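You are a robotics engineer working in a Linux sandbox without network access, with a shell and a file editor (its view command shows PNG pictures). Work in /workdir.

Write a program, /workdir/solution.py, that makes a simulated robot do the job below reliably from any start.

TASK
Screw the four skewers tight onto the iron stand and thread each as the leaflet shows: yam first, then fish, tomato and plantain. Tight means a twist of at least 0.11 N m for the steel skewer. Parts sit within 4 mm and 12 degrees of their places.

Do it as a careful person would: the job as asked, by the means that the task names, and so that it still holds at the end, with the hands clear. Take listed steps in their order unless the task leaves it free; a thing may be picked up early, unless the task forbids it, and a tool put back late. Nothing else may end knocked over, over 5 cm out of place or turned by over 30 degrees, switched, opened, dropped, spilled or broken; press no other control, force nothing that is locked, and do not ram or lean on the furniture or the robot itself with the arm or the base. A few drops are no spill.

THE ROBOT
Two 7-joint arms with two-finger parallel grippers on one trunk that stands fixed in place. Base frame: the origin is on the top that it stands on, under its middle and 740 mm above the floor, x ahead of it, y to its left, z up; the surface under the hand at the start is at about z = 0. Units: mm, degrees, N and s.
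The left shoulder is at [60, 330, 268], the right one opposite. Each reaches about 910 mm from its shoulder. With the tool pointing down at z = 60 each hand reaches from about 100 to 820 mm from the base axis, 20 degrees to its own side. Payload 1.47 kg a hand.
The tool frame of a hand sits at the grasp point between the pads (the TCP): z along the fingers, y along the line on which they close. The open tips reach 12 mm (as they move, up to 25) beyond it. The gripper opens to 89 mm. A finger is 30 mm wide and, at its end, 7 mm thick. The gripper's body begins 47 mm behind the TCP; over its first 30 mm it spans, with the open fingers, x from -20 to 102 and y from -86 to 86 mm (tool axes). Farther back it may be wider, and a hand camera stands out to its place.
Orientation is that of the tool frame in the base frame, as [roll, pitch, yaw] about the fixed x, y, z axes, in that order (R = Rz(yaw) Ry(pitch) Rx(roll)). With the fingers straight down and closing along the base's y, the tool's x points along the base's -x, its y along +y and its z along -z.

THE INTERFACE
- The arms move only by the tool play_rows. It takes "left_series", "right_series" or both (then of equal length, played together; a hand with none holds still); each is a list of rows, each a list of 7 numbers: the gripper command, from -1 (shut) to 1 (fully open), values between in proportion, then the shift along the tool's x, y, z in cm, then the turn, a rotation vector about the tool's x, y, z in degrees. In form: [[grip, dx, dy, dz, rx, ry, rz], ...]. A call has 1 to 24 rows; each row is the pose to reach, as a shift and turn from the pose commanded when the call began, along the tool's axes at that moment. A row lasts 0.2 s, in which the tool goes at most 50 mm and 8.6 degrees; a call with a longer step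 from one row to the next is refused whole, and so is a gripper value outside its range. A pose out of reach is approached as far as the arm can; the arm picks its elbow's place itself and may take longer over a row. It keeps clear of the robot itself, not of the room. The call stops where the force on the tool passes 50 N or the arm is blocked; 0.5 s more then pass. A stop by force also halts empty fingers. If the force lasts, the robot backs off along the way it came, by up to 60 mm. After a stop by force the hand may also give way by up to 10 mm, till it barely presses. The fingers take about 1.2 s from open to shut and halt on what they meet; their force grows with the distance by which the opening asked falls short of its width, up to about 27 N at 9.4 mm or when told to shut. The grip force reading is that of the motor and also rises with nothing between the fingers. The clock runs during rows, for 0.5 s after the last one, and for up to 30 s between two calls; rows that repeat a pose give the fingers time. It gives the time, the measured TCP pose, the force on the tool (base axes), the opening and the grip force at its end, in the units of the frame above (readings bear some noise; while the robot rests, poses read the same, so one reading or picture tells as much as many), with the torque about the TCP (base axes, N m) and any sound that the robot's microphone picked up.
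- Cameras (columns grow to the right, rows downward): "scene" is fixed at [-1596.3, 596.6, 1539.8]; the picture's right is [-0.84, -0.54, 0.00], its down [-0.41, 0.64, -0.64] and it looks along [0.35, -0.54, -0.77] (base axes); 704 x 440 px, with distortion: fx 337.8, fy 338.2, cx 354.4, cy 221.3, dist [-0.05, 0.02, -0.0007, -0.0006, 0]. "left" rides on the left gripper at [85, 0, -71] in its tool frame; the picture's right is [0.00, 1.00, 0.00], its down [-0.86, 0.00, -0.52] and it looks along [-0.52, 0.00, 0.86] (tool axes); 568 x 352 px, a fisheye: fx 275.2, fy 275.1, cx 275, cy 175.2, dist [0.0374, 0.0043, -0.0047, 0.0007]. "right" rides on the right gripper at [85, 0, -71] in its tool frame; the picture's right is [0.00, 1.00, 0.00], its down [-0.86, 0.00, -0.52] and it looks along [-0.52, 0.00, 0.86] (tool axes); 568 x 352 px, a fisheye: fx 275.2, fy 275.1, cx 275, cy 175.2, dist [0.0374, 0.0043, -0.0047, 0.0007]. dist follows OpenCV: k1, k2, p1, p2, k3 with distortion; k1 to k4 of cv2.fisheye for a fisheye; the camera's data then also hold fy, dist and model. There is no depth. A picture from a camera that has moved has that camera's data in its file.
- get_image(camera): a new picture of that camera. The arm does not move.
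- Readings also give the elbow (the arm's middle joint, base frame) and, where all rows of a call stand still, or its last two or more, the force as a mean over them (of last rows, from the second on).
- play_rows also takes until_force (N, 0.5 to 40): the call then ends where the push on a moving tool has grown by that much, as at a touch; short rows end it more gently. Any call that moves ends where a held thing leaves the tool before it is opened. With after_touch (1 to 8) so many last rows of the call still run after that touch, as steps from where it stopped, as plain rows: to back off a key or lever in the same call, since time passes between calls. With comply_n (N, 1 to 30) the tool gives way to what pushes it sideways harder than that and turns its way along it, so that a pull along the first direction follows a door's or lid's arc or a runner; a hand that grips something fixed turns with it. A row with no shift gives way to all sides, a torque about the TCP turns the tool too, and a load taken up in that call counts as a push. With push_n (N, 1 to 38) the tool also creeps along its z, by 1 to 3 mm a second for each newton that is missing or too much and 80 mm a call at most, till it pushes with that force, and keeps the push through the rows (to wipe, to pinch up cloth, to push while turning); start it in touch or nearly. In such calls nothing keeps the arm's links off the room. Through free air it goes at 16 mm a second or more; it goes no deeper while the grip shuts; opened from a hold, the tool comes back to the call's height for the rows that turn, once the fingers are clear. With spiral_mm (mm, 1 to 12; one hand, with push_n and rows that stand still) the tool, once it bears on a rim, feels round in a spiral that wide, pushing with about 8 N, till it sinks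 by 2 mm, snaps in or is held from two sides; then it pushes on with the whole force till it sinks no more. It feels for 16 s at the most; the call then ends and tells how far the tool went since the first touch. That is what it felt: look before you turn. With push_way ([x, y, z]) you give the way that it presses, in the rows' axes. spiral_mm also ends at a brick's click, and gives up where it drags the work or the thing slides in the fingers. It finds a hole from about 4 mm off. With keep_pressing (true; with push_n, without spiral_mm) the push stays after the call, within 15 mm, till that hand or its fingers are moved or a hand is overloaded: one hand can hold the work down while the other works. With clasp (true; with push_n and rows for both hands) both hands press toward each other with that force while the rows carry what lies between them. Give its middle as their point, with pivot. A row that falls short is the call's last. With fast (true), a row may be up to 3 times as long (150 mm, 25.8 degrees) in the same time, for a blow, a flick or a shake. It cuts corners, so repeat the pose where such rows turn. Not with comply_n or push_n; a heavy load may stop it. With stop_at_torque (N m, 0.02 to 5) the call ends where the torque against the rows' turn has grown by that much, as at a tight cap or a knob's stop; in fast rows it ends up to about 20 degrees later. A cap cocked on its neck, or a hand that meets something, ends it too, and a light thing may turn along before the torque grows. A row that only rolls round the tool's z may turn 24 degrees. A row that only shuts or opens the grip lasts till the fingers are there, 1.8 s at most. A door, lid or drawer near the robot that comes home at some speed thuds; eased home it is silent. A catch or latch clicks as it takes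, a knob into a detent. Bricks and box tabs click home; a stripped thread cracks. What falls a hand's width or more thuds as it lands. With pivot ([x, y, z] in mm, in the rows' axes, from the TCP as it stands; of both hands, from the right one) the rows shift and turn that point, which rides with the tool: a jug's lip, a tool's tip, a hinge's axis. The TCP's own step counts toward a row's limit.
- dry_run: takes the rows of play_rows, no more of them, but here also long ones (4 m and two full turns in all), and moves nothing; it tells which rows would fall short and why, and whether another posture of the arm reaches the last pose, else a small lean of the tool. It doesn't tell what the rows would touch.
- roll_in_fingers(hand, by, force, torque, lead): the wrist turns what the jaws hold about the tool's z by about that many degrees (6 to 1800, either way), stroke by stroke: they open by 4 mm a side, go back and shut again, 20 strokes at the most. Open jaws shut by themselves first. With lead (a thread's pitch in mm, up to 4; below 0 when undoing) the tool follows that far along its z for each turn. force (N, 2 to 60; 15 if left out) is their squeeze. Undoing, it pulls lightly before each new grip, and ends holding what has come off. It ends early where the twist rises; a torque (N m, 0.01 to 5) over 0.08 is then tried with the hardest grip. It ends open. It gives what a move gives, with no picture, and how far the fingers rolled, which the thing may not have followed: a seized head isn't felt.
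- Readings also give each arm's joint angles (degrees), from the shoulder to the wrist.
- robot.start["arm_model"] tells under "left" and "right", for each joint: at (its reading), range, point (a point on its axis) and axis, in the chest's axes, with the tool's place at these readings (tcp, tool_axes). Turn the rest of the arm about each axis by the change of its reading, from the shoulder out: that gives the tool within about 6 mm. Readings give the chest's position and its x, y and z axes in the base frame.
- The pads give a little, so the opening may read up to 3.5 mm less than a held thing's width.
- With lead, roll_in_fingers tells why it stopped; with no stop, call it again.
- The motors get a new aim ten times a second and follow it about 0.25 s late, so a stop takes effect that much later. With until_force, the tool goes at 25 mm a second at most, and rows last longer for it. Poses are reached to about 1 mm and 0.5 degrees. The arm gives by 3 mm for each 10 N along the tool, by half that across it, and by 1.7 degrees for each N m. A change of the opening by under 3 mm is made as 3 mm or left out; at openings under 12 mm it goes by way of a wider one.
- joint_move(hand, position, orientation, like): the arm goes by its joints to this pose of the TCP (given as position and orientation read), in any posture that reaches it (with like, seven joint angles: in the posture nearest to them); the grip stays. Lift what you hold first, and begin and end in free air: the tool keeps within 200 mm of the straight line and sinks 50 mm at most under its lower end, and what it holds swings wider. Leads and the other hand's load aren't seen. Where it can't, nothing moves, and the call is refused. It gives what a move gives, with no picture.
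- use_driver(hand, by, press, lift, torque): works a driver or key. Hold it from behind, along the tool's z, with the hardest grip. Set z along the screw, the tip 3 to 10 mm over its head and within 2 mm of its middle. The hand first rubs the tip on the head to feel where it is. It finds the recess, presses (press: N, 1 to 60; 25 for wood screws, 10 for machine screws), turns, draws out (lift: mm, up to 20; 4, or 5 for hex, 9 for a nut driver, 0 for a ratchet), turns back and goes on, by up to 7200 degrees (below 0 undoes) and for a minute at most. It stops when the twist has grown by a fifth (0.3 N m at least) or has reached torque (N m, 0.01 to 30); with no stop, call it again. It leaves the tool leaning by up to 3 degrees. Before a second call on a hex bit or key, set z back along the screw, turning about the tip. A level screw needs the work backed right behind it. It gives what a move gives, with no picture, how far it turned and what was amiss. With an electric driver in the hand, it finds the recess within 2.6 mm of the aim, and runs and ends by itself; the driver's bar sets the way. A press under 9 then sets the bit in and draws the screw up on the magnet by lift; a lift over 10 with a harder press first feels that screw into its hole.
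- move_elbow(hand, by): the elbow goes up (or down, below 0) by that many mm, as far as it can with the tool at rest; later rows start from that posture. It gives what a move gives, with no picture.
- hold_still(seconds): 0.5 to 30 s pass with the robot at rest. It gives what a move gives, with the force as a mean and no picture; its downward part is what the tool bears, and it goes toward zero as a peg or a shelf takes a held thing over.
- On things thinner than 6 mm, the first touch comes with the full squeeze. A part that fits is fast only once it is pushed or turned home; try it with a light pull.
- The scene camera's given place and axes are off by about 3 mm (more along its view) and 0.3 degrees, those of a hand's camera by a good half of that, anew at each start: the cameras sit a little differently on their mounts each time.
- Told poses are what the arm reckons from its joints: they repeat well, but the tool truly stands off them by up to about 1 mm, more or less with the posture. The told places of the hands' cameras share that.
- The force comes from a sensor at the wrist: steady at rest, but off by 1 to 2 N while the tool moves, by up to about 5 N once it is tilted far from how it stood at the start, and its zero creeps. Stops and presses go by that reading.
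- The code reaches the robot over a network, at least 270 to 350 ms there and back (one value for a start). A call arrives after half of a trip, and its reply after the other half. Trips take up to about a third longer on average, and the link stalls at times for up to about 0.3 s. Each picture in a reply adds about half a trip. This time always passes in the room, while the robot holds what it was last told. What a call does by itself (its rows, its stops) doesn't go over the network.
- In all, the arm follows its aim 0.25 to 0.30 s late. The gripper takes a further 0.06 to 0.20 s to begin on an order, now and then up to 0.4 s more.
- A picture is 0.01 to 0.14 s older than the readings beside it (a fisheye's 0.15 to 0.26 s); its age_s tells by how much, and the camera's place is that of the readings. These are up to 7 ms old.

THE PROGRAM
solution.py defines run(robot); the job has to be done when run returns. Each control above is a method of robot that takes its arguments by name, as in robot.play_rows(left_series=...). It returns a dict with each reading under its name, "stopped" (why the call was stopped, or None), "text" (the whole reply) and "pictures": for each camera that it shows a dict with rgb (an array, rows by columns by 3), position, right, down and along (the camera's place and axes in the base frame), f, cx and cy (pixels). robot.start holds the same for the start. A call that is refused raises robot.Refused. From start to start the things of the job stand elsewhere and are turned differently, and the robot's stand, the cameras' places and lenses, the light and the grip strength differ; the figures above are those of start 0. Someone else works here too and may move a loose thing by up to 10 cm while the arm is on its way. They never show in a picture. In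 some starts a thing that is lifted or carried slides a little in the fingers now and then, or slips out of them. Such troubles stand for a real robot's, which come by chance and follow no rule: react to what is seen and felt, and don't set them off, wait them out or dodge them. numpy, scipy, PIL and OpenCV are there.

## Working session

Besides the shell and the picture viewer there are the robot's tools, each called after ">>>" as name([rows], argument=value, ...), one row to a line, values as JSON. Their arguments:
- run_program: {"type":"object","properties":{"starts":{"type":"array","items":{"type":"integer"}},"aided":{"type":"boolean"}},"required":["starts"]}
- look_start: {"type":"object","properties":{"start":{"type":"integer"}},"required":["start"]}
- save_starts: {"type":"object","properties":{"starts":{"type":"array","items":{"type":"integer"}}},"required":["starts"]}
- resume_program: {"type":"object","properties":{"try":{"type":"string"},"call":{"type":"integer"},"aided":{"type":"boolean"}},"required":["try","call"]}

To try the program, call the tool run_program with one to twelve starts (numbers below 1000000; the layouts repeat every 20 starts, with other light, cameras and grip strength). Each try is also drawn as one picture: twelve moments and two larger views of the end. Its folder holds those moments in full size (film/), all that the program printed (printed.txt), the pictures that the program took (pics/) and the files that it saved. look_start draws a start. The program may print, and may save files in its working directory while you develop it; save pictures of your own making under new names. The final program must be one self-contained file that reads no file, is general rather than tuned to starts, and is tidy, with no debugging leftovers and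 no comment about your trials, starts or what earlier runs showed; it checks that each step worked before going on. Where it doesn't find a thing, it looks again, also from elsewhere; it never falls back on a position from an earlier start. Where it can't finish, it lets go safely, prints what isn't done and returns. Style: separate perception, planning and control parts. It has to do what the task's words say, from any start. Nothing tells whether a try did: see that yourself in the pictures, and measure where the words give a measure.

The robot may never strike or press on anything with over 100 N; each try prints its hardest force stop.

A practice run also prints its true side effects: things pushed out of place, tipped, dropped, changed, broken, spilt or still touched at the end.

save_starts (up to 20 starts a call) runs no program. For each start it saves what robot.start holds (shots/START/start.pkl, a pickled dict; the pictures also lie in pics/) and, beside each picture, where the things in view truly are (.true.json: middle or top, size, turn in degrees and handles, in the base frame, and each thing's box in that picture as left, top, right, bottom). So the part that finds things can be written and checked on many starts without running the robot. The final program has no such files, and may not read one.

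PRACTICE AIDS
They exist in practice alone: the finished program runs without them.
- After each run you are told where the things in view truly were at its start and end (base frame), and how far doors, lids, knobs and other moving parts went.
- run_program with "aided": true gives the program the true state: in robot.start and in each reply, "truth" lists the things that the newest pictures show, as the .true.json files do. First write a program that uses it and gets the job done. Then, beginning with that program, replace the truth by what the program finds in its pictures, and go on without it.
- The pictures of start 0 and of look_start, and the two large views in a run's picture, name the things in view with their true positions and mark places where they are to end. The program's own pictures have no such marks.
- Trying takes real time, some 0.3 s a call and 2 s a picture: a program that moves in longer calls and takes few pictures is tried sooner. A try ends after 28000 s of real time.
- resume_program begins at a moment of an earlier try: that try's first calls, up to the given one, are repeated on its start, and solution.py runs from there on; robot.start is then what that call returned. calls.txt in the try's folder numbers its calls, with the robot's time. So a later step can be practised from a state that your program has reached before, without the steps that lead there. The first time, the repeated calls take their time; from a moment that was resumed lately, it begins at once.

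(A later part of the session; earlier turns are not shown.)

View /workdir/pics/all_right.png

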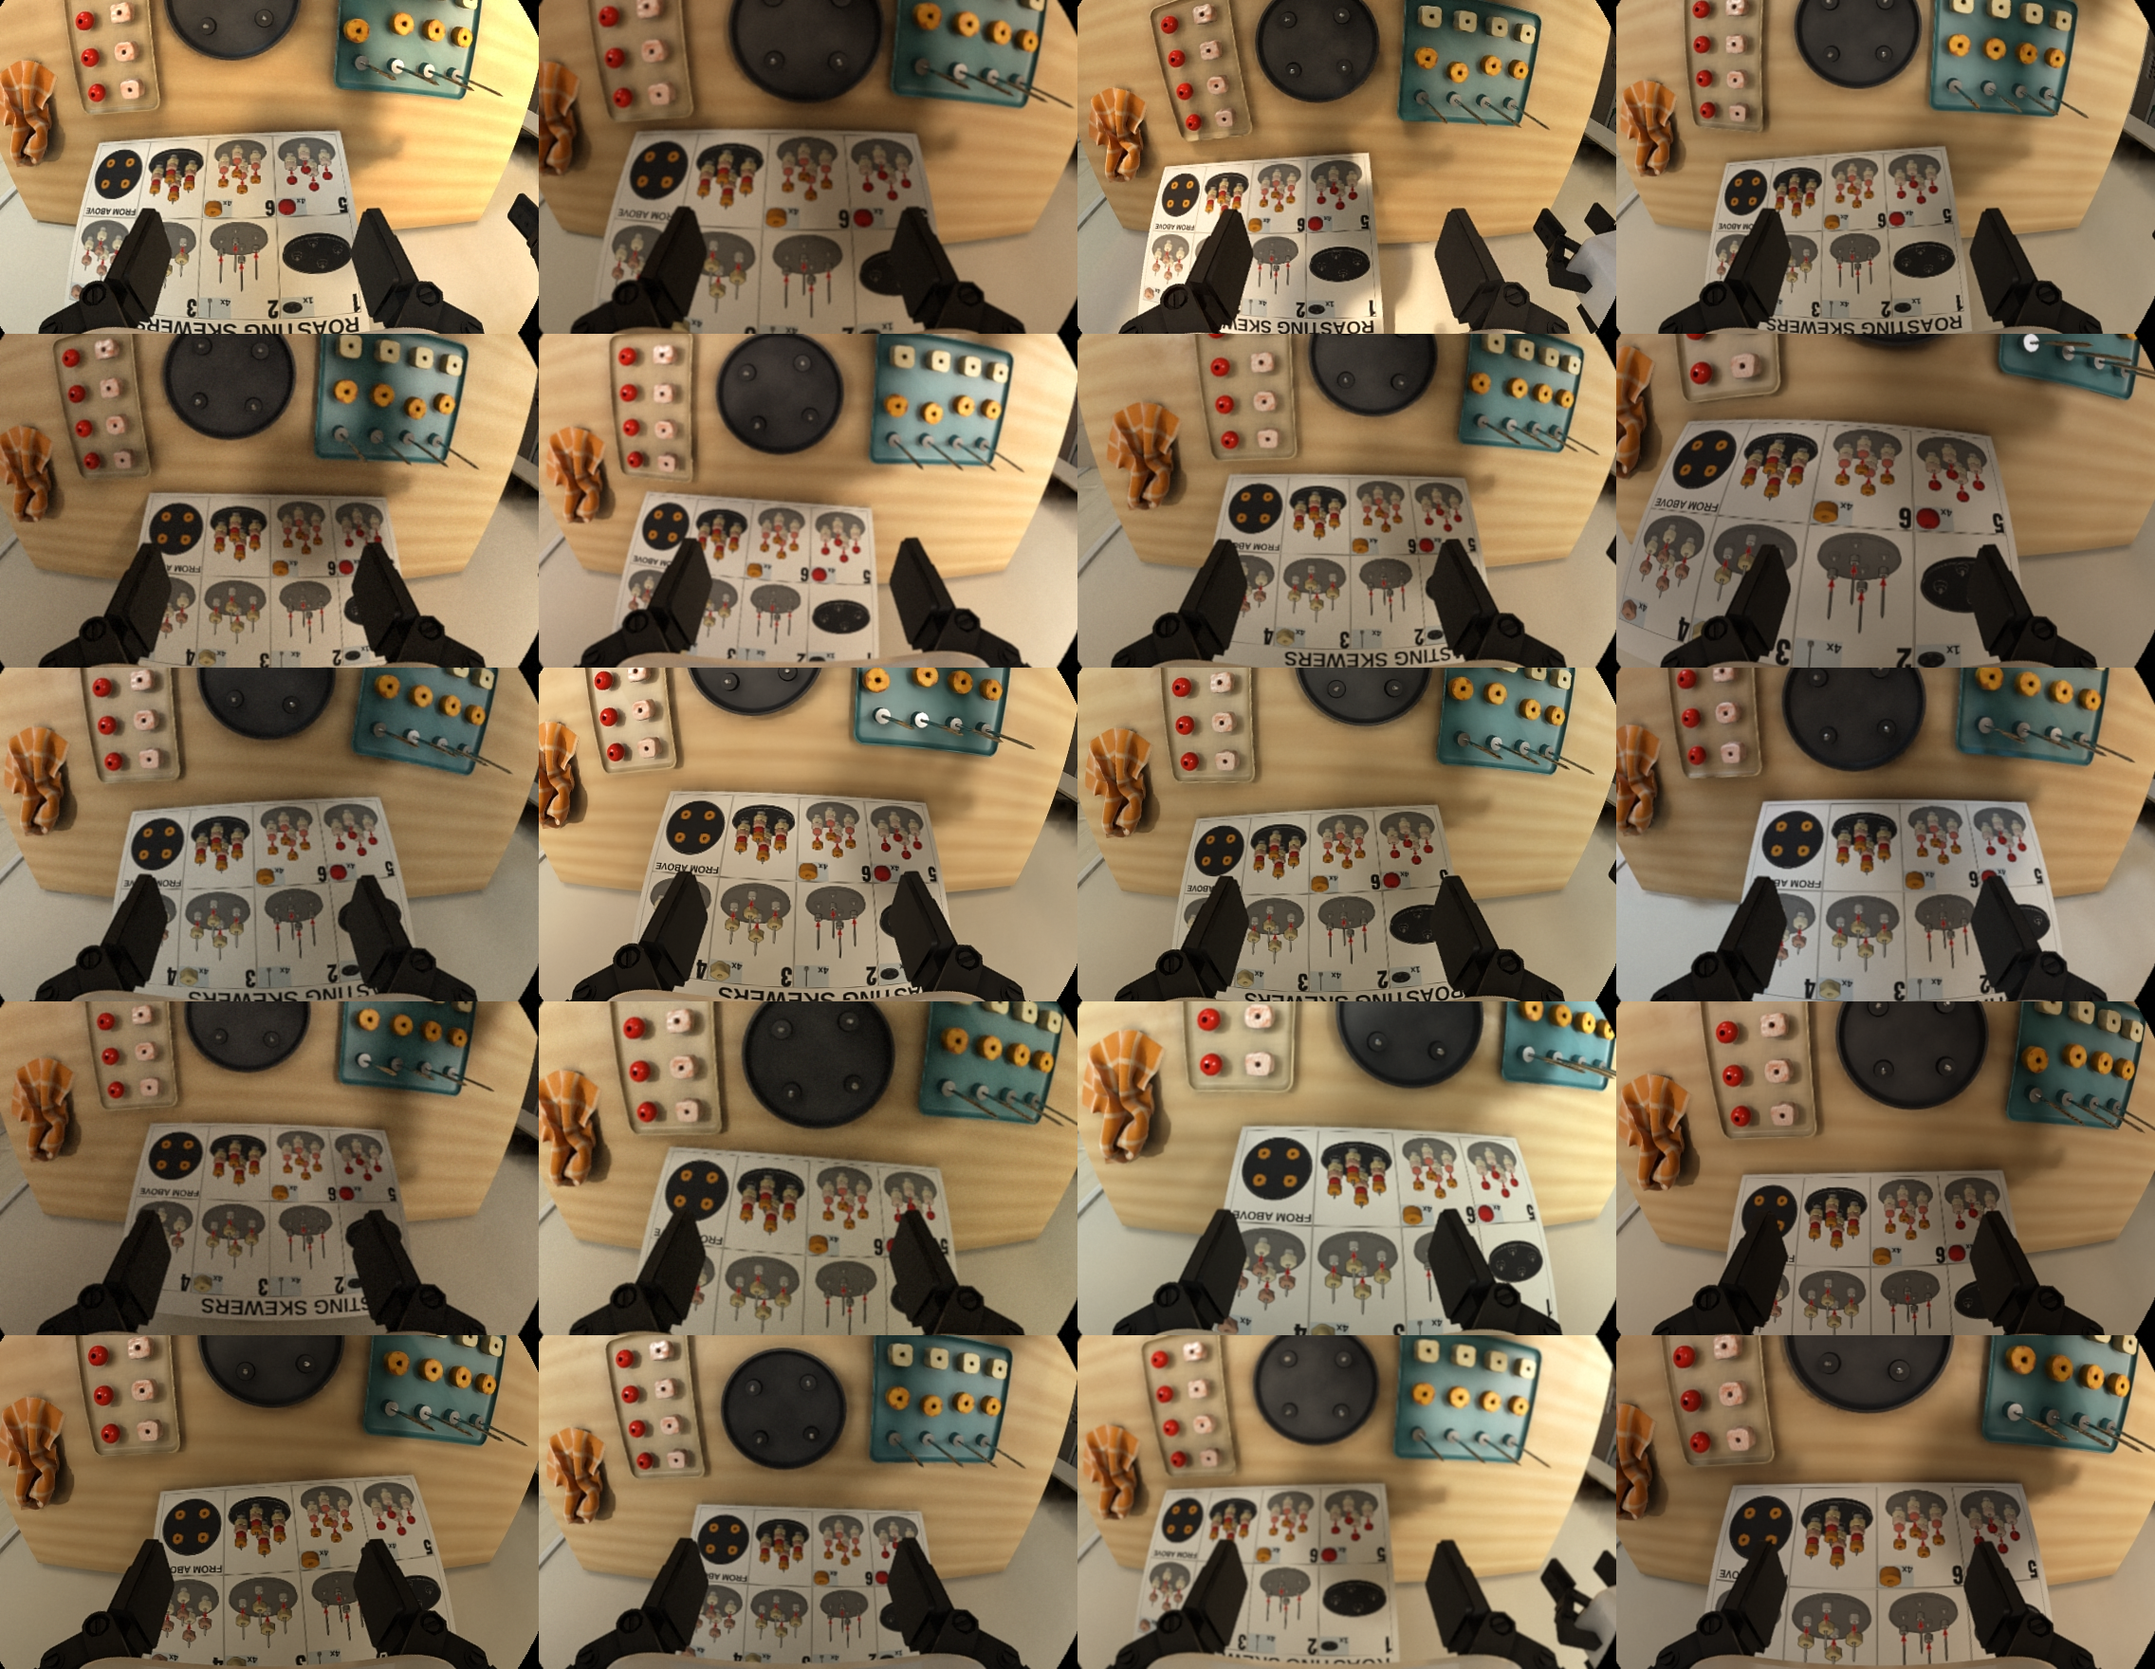

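```bash
mkdir -p /workdir/dev && cd /workdir && cat > dev/base.py <<'EOF'
import numpy as np, cv2, pickle, json
from scipy.spatial.transform import Rotation as Rot

def rpy(o): return Rot.from_euler('xyz', o, degrees=True).as_matrix()
def rz(a): return Rot.from_euler('z', a, degrees=True).as_matrix()
def ry(a): return Rot.from_euler('y', a, degrees=True).as_matrix()
def rx(a): return Rot.from_euler('x', a, degrees=True).as_matrix()
DOWN = np.diag([-1.0, 1.0, -1.0])

class Arm:
    def __init__(s, robot, side):
        s.robot, s.side = robot, side
        s.take(robot.start); s.p, s.R = s.mp.copy(), s.mR.copy(); s.grip = s.gap/89*2-1 if s.gap < 88 else 1.0
    def take(s, r):
        s.last = r
        s.mp = np.array(r[s.side+'_position'], float); s.mR = rpy(r[s.side+'_orientation'])
        s.gap = r[s.side+'_finger_gap']; s.F = np.array(r[s.side+'_force']); s.M = np.array(r[s.side+'_moment'])
    def row(s, p, R, g):
        return [float(g)] + list(map(float, s.R.T @ (p - s.p) / 10)) + list(map(float, Rot.from_matrix(s.R.T @ R).as_rotvec(degrees=True)))
    def go(s, p=None, R=None, grip=None, step=40, astep=8, hold=0, **kw):
        p = s.p.copy() if p is None else np.array(p, float); R = s.R.copy() if R is None else R
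        if grip is not None: s.grip = grip
        rv = Rot.from_matrix(s.R.T @ R).as_rotvec(degrees=True)
        n = max(1, int(np.ceil(max(np.linalg.norm(p - s.p) / step, np.linalg.norm(rv) / astep))))
        poses = [(s.p + (p - s.p) * (i + 1) / n, s.R @ Rot.from_rotvec(rv * (i + 1) / n, degrees=True).as_matrix()) for i in range(n)]
        poses += [poses[-1]] * hold
        while poses:
            part, poses = poses[:24], poses[24:]
            r = s.robot.play_rows(**{s.side + '_series': [s.row(a, b, s.grip) for a, b in part]}, **kw)
            s.take(r)
            if r['stopped']:
                s.p, s.R = s.mp.copy(), s.mR.copy()
                print('STOPPED', r['stopped']); return r
            s.p, s.R = part[-1]
        return r
    def sync(s): s.p, s.R = s.mp.copy(), s.mR.copy()
    def say(s, tag=''):
        print(tag, s.side, 't', s.last['t'], 'cmd', s.p.round(1), 'meas', s.mp, s.last[s.side+'_orientation'], 'F', s.F, 'M', s.M, 'gap', s.gap, s.last[s.side+'_finger_force'], 'q', s.last[s.side+'_joint angles'])
EOF
cat > dev/explore1.py <<'EOF'
def run(robot):
    print(robot.start.keys())
    print([m for m in dir(robot) if not m.startswith('_')])
    L, R = Arm(robot, 'left'), Arm(robot, 'right')
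    def shot(a, tag):
        r = robot.get_image(camera=a.side)
        a.say(tag)
        if 'truth' in r: print([(t['name'], t['centre'], t['size']) for t in r['truth']] if isinstance(r['truth'], list) else r['truth'])
        return r
    r = R.go([330, -154, 230], DOWN @ ry(0)); print(r.keys()); print(r['text']); print({k: type(v) for k, v in r.get('pictures', {}).items()})
    r = shot(R, 'a'); print(r.keys(), r['text'])
    R.go([330, -120, 200], ry(-45) @ DOWN); shot(R, 'leaflet')
    R.go([330, -200, 200], ry(-45) @ DOWN); shot(R, 'leaflet')
    R.go([280, -154, 150], ry(20) @ DOWN); shot(R, 'stand')
    R.go([247, -154, 80], DOWN); shot(R, 'stand')
    R.go([200, -154, 50], ry(-40) @ DOWN); shot(R, 'stand side')
    R.go([260, -154, 150], DOWN)
    R.go([280, -340, 150], ry(20) @ DOWN); shot(R, 'fish')
    R.go([280, -340, 70], DOWN); shot(R, 'fish')
    R.go([280, -340, 250], DOWN)
    L.go([280, 115, 230], ry(20) @ DOWN); shot(L, 'tray')
    L.go([330, 115, 200], DOWN); shot(L, 'tray')
    L.go([260, 115, 200], DOWN); shot(L, 'tray')
    L.go([240, 115, 100], ry(-30) @ DOWN); shot(L, 'tray')
    L.go([260, 115, 70], ry(-50) @ DOWN); shot(L, 'tray')
    L.go([220, 115, 80], DOWN); shot(L, 'tray')
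    L.go([220, 115, 250], DOWN)
EOF
cat dev/base.py dev/explore1.py > solution.py
```

```text
(no output)
```

>>> run_program(starts=[0], aided=true)

```text
start 0: the program ran to its end; ended at 39 s after 31 calls; force stops 0; side effects: none; picture: runs/003_start0/film.png
truly, at the start (base frame, mm): iron skewer stand middle [247.0, -154.0, 13.0], turned -84.0 degrees; yam chunk middle [209.0, 202.0, 15.0], turned -90.0 degrees; fish chunk middle [198.0, -312.0, 15.0], turned -90.0 degrees; cherry tomato middle [198.0, -378.0, 17.0], turned -90.0 degrees; plantain chunk middle [273.0, 202.0, 14.0], turned -90.0 degrees; yam chunk middle [209.0, 144.0, 15.0], turned -90.0 degrees; fish chunk middle [256.0, -312.0, 15.0], turned -90.0 degrees; cherry tomato middle [256.0, -378.0, 17.0], turned -90.0 degrees; plantain chunk middle [273.0, 144.0, 14.0], turned -90.0 degrees; yam chunk middle [209.0, 86.0, 15.0], turned -90.0 degrees; fish chunk middle [314.0, -312.0, 15.0], turned -90.0 degrees; cherry tomato middle [314.0, -378.0, 17.0], turned -90.0 degrees; plantain chunk middle [273.0, 86.0, 14.0], turned -90.0 degrees; yam chunk middle [209.0, 28.0, 15.0], turned -90.0 degrees; fish chunk middle [372.0, -312.0, 15.0], turned -90.0 degrees; cherry tomato middle [372.0, -378.0, 17.0], turned -90.0 degrees
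truly, at the end (base frame, mm): iron skewer stand middle [247.0, -154.0, 13.0], turned -84.0 degrees; yam chunk middle [209.0, 202.0, 15.0], turned -90.0 degrees; fish chunk middle [198.0, -312.0, 15.0], turned -90.0 degrees; cherry tomato middle [198.0, -378.0, 17.0], turned -90.0 degrees; plantain chunk middle [273.0, 202.0, 14.0], turned -90.0 degrees; yam chunk middle [209.0, 144.0, 15.0], turned -90.0 degrees; fish chunk middle [256.0, -312.0, 15.0], turned -90.0 degrees; cherry tomato middle [256.0, -378.0, 17.0], turned -90.0 degrees; plantain chunk middle [296.0, 163.0, 14.0], turned -93.0 degrees; yam chunk middle [209.0, 86.0, 15.0], turned -90.0 degrees; fish chunk middle [314.0, -312.0, 15.0], turned -90.0 degrees; cherry tomato middle [314.0, -378.0, 17.0], turned -90.0 degrees; plantain chunk middle [273.0, 86.0, 14.0], turned -90.0 degrees; yam chunk middle [209.0, 28.0, 15.0], turned -90.0 degrees; fish chunk middle [372.0, -312.0, 15.0], turned -90.0 degrees; cherry tomato middle [372.0, -378.0, 17.0], turned -90.0 degrees
], [33.0, 33.0, 20.0]), ('yam chunk', [209.0, 28.0, 15.0], [31.0, 31.0, 22.0]), ('fish chunk', [372.0, -312.0, 15.0], [32.0, 29.0, 21.0]), ('cherry tomato', [372.0, -378.0, 17.0], [30.0, 30.0, 25.0])]
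tray left t 33.6 cmd [260. 115.  70.] meas [259.9 115.1  70. ] [179.9, 49.9, -179.9] F [ 0.  -0.2  0.2] M [0.06 0.01 0.03] gap 88.7 0.0 q [42.6, -16.2, 31.2, 171.3, -82.8, 39.4, -31.3]
[('iron skewer stand', [247.0, -154.0, 13.0], [184.0, 181.0, 26.0]), ('yam chunk', [209.0, 202.0, 15.0], [31.0, 31.0, 22.0]), ('fish chunk', [198.0, -312.0, 15.0], [32.0, 29.0, 21.0]), ('cherry tomato', [198.0, -378.0, 17.0], [30.0, 30.0, 25.0]), ('plantain chunk', [273.0, 202.0, 14.0], [33.0, 33.0, 20.0]), ('yam chunk', [209.0, 144.0, 15.0], [31.0, 31.0, 22.0]), ('fish chunk', [256.0, -312.0, 15.0], [32.0, 29.0, 21.0]), ('cherry tomato', [256.0, -378.0, 17.0], [30.0, 30.0, 25.0]), ('plantain chunk', [273.0, 144.0, 14.0], [33.0, 33.0, 20.0]), ('yam chunk', [209.0, 86.0, 15.0], [31.0, 31.0, 22.0]), ('fish chunk', [314.0, -312.0, 15.0], [32.0, 29.0, 21.0]), ('cherry tomato', [314.0, -378.0, 17.0], [30.0, 30.0, 25.0]), ('plantain chunk', [273.0, 86.0, 14.0], [33.0, 33.0, 20.0]), ('yam chunk', [209.0, 28.0, 15.0], [31.0, 31.0, 22.0]), ('fish chunk', [372.0, -312.0, 15.0], [32.0, 29.0, 21.0]), ('cherry tomato', [372.0, -378.0, 17.0], [30.0, 30.0, 25.0])]
tray left t 36.2 cmd [220. 115.  80.] meas [219.2 115.   79.9] [-179.8, 0.0, 179.9] F [ 0.4 -0.4  0. ] M [0.06 0.06 0.  ] gap 88.7 0.0 q [70.0, -25.9, -19.8, 168.0, -14.0, 37.1, -116.8]
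[('iron skewer stand', [247.0, -154.0, 13.0], [184.0, 181.0, 26.0]), ('yam chunk', [209.0, 202.0, 15.0], [31.0, 31.0, 22.0]), ('fish chunk', [198.0, -312.0, 15.0], [32.0, 29.0, 21.0]), ('cherry tomato', [198.0, -378.0, 17.0], [30.0, 30.0, 25.0]), ('plantain chunk', [273.0, 202.0, 14.0], [33.0, 33.0, 20.0]), ('yam chunk', [209.0, 144.0, 15.0], [31.0, 31.0, 22.0]), ('fish chunk', [256.0, -312.0, 15.0], [32.0, 29.0, 21.0]), ('cherry tomato', [256.0, -378.0, 17.0], [30.0, 30.0, 25.0]), ('plantain chunk', [296.0, 163.0, 14.0], [33.0, 33.0, 20.0]), ('yam chunk', [209.0, 86.0, 15.0], [31.0, 31.0, 22.0]), ('fish chunk', [314.0, -312.0, 15.0], [32.0, 29.0, 21.0]), ('cherry tomato', [314.0, -378.0, 17.0], [30.0, 30.0, 25.0]), ('plantain chunk', [273.0, 86.0, 14.0], [33.0, 33.0, 20.0]), ('yam chunk', [209.0, 28.0, 15.0], [31.0, 31.0, 22.0]), ('fish chunk', [372.0, -312.0, 15.0], [32.0, 29.0, 21.0]), ('cherry tomato', [372.0, -378.0, 17.0], [30.0, 30.0, 25.0])]
```

```bash
cd /workdir; ls -R runs/003_start0; cat runs/003_start0/calls.txt; cut -c1-400 runs/003_start0/printed.txt | grep -v "^\[("
```

```text
runs/003_start0:
calls.txt
film
film.png
pics
printed.txt
solution.py

runs/003_start0/film:
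00_0s.png
01_6s.png
02_6s.png
03_11s.png
04_17s.png
05_17s.png
06_23s.png
07_23s.png
08_29s.png
09_34s.png
10_34s.png
11_39s.png

runs/003_start0/pics:
000_left.json
000_left.png
000_right.json
000_right.png
000_scene.json
000_scene.png
002_right.json
002_right.png
004_right.json
004_right.png
007_right.json
007_right.png
009_right.json
009_right.png
012_right.json
012_right.png
014_right.json
014_right.png
018_right.json
018_right.png
020_right.json
020_right.png
024_left.json
024_left.png
026_left.json
026_left.png
029_left.json
029_left.png
031_left.json
031_left.png
033_left.json
033_left.png
036_left.json
036_left.png
1 1.3 s play_rows
2 1.7 s get_image
3 3.8 s play_rows
4 4.2 s get_image
5 5.9 s play_rows
6 6.2 s get_image
7 9.0 s play_rows
8 9.3 s get_image
9 10.9 s play_rows
10 11.2 s get_image
11 14.3 s play_rows
12 14.6 s get_image
13 16.8 s play_rows
14 18.6 s play_rows
15 18.9 s get_image
16 20.7 s play_rows
17 21.0 s get_image
18 23.1 s play_rows
19 25.1 s play_rows
20 25.4 s get_image
21 27.1 s play_rows
22 27.5 s get_image
23 28.8 s play_rows
24 29.2 s get_image
25 31.0 s play_rows
26 31.3 s get_image
27 33.6 s play_rows
28 33.9 s get_image
29 36.2 s play_rows
30 36.6 s get_image
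31 38.5 s play_rows
dict_keys(['stopped', 'text', 't', 'left_position', 'left_orientation', 'left_force', 'left_moment', 'left_finger_gap', 'left_finger_force', 'left_joint angles', 'left_elbow', 'right_position', 'right_orientation', 'right_force', 'right_moment', 'right_finger_gap', 'right_finger_force', 'right_joint angles', 'right_elbow', 'chest position', 'chest axes', 'truth', 'pictures', 'arm_model'])
['Refused', 'start']
dict_keys(['stopped', 'text', 't', 'left_position', 'left_orientation', 'left_force', 'left_moment', 'left_finger_gap', 'left_finger_force', 'left_joint angles', 'left_elbow', 'right_position', 'right_orientation', 'right_force', 'right_moment', 'right_finger_gap', 'right_finger_force', 'right_joint angles', 'right_elbow', "right joints allow a turn about the tool's z of", 'chest position', 'chest
t: 1.3
left_position: [420.3, 193.6, 253.7]
left_orientation: [-180.0, 0.0, 180.0]
left_force: [0.1, 0.0, 0.0]
left_moment: [0.0, 0.01, 0.0]
left_finger_gap: 88.7
left_finger_force: 0.0
left_joint angles: [38.0, -17.9, -15.5, 130.2, -5.1, 67.1, -154.8]
left_elbow: [35.9, 367.0, 562.0]
right_position: [329.5, -154.5, 230.4]
right_orientation: [180.0, 0.0, 180.0]
right_force: [0.0, 0.0, -0.1]
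right_moment: [0.0, 0.0, 0.0]
right_finger_gap: 88.7
right_finger_force: 0.1
right_joint angles: [47.3, -30.2, -12.5, 144.0, -6.8, 65.8, -140.7]
right_elbow: [-2.0, -413.1, 547.0]
right joints allow a turn about the tool's z of: [360.0, -100.0]
chest position: [-0.1, 0.0, 268.0]
chest axes: [[1.0, 0.0, 0.0], [0.0, 1.0, 0.0], [0.0, 0.0, 1.0]]
{}
a right t 1.3 cmd [ 330. -154.  230.] meas [ 329.5 -154.5  230.4] [180.0, 0.0, 180.0] F [ 0.   0.  -0.1] M [0. 0. 0.] gap 88.7 0.1 q [47.3, -30.2, -12.5, 144.0, -6.8, 65.8, -140.7]
dict_keys(['stopped', 'text', 'taken', 'truth', 'pictures']) taken
leaflet right t 3.8 cmd [ 330. -120.  200.] meas [ 329.4 -120.3  200.1] [179.9, 44.9, 179.9] F [0.  0.2 0.1] M [-0.03  0.03 -0.02] gap 88.7 0.0 q [30.4, -45.1, 22.3, 170.2, -40.3, 27.9, -97.0]
leaflet right t 5.9 cmd [ 330. -200.  200.] meas [ 329.7 -200.1  199.8] [-180.0, 45.0, -179.8] F [-0.2 -0.1 -0.1] M [-0.01  0.    0.01] gap 88.7 0.0 q [40.3, -65.4, -3.8, 181.1, -52.4, 37.4, -107.2]
stand right t 9.0 cmd [ 280. -154.  150.] meas [ 279.8 -154.1  150.5] [-179.8, -19.9, 180.0] F [0.1 0.2 0.1] M [-0.02 -0.01  0.01] gap 88.7 0.1 q [69.6, -21.2, -37.3, 146.5, -1.3, 67.2, -143.3]
stand right t 10.9 cmd [ 247. -154.   80.] meas [ 247.2 -154.    80.1] [180.0, -0.1, -179.9] F [ 0.1 -0.5 -0.5] M [0.05 0.02 0.  ] gap 88.7 0.0 q [62.6, -29.1, -23.7, 169.5, -17.9, 39.0, -124.3]
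stand side right t 14.3 cmd [ 200. -154.   50.] meas [ 209.4 -153.4   56.1] [179.8, 31.9, -180.0] F [-0.1 -0.1 -0.1] M [-0.01  0.    0.01] gap 88.7 0.2 q [115.0, -52.9, -57.2, 180.8, -88.1, 70.3, -49.2]
fish right t 18.6 cmd [ 280. -340.  150.] meas [ 301.6 -340.2  144.1] [179.6, -27.8, 179.9] F [0.4 0.  0.2] M [-0.01  0.02  0.  ] gap 88.7 0.0 q [87.8, -78.0, -72.6, 139.3, -46.8, 109.1, -126.4]
fish right t 20.7 cmd [ 280. -340.   70.] meas [ 291.1 -340.3   64.5] [180.0, -8.0, 179.9] F [ 0.4 -0.3 -0.3] M [0.01 0.06 0.  ] gap 88.7 0.1 q [70.0, -87.5, -78.3, 161.4, -71.8, 96.3, -127.7]
tray left t 25.1 cmd [280. 115. 230.] meas [279.4 115.2 229.6] [180.0, -19.9, 179.8] F [ 0.3 -0.1 -0.2] M [0.01 0.06 0.  ] gap 88.7 0.1 q [45.1, -18.7, -8.5, 134.3, 9.3, 80.3, -145.6]
tray left t 27.1 cmd [330. 115. 200.] meas [329.7 115.  199.3] [-179.9, -0.1, 179.9] F [-0.1 -0.3  0.1] M [ 0.04 -0.01  0.  ] gap 88.7 0.1 q [43.0, -22.5, -4.2, 143.9, -1.7, 58.6, -140.1]
tray left t 28.8 cmd [260. 115. 200.] meas [259.4 115.9 200.5] [-179.8, 0.2, 179.9] F [ 0.3  0.  -0.1] M [0.01 0.05 0.  ] gap 88.7 0.2 q [46.1, -34.7, 0.9, 152.6, 0.5, 61.7, -133.5]
tray left t 31.0 cmd [240. 115. 100.] meas [239.6 115.  100.2] [179.8, 30.2, 179.9] F [-0.3 -0.3  0.3] M [ 0.06 -0.04  0.02] gap 88.7 0.1 q [37.7, -38.8, 34.2, 177.2, -17.1, 25.4, -97.4]
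tray left t 33.6 cmd [260. 115.  70.] meas [259.9 115.1  70. ] [179.9, 49.9, -179.9] F [ 0.  -0.2  0.2] M [0.06 0.01 0.03] gap 88.7 0.0 q [42.6, -16.2, 31.2, 171.3, -82.8, 39.4, -31.3]
tray left t 36.2 cmd [220. 115.  80.] meas [219.2 115.   79.9] [-179.8, 0.0, 179.9] F [ 0.4 -0.4  0. ] M [0.06 0.06 0.  ] gap 88.7 0.0 q [70.0, -25.9, -19.8, 168.0, -14.0, 37.1, -116.8]
```

View /workdir/runs/003_start0/film.png

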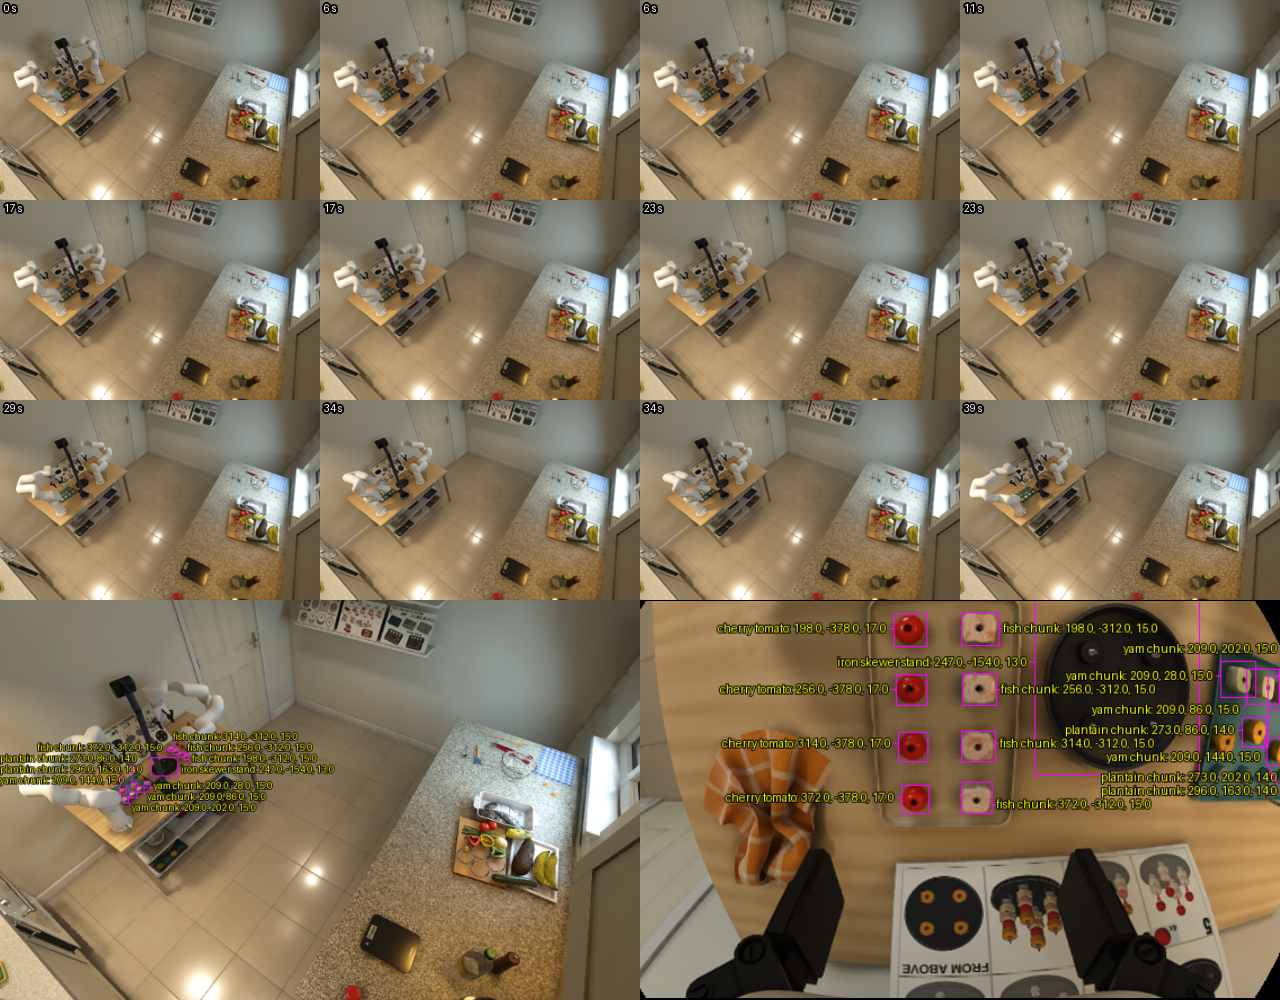

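```bash
cd /workdir; cat > dev/mont.py <<'EOF'
import sys, cv2, numpy as np, os
def mont(files, out, cols=2, scale=1.0, crop=None, rot=False):
    ims=[]
    for f in files:
        im=cv2.imread(f) if isinstance(f,str) else f
        if crop: im=im[crop[1]:crop[3],crop[0]:crop[2]]
        if rot: im=im[::-1,::-1].copy()
        im=cv2.resize(im,None,fx=scale,fy=scale,interpolation=cv2.INTER_CUBIC if scale>1 else cv2.INTER_AREA)
        if isinstance(f,str): cv2.putText(im,os.path.basename(f)[:-4],(4,14),0,0.5,(0,255,0),1)
        ims.append(im)
    while len(ims)%cols: ims.append(np.zeros_like(ims[0]))
    cv2.imwrite(out,np.vstack([np.hstack(ims[i:i+cols]) for i in range(0,len(ims),cols)]))
if __name__=='__main__':
    import argparse
    a=argparse.ArgumentParser(); a.add_argument('out'); a.add_argument('files',nargs='+'); a.add_argument('-c',type=int,default=2); a.add_argument('-s',type=float,default=1); a.add_argument('--crop'); a.add_argument('-r',action='store_true')
    a=a.parse_args(); mont(a.files,a.out,a.c,a.s,[int(x) for x in a.crop.split(',')] if a.crop else None,a.r)
EOF
P=runs/003_start0/pics; python3 dev/mont.py pics/m1.png $P/004_right.png $P/007_right.png $P/012_right.png $P/014_right.png -s 1.7 -r;  python3 dev/mont.py pics/m2.png $P/024_left.png $P/026_left.png $P/029_left.png $P/031_left.png $P/033_left.png $P/036_left.png -s 1.6 -r
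```

```text
(no output)
```

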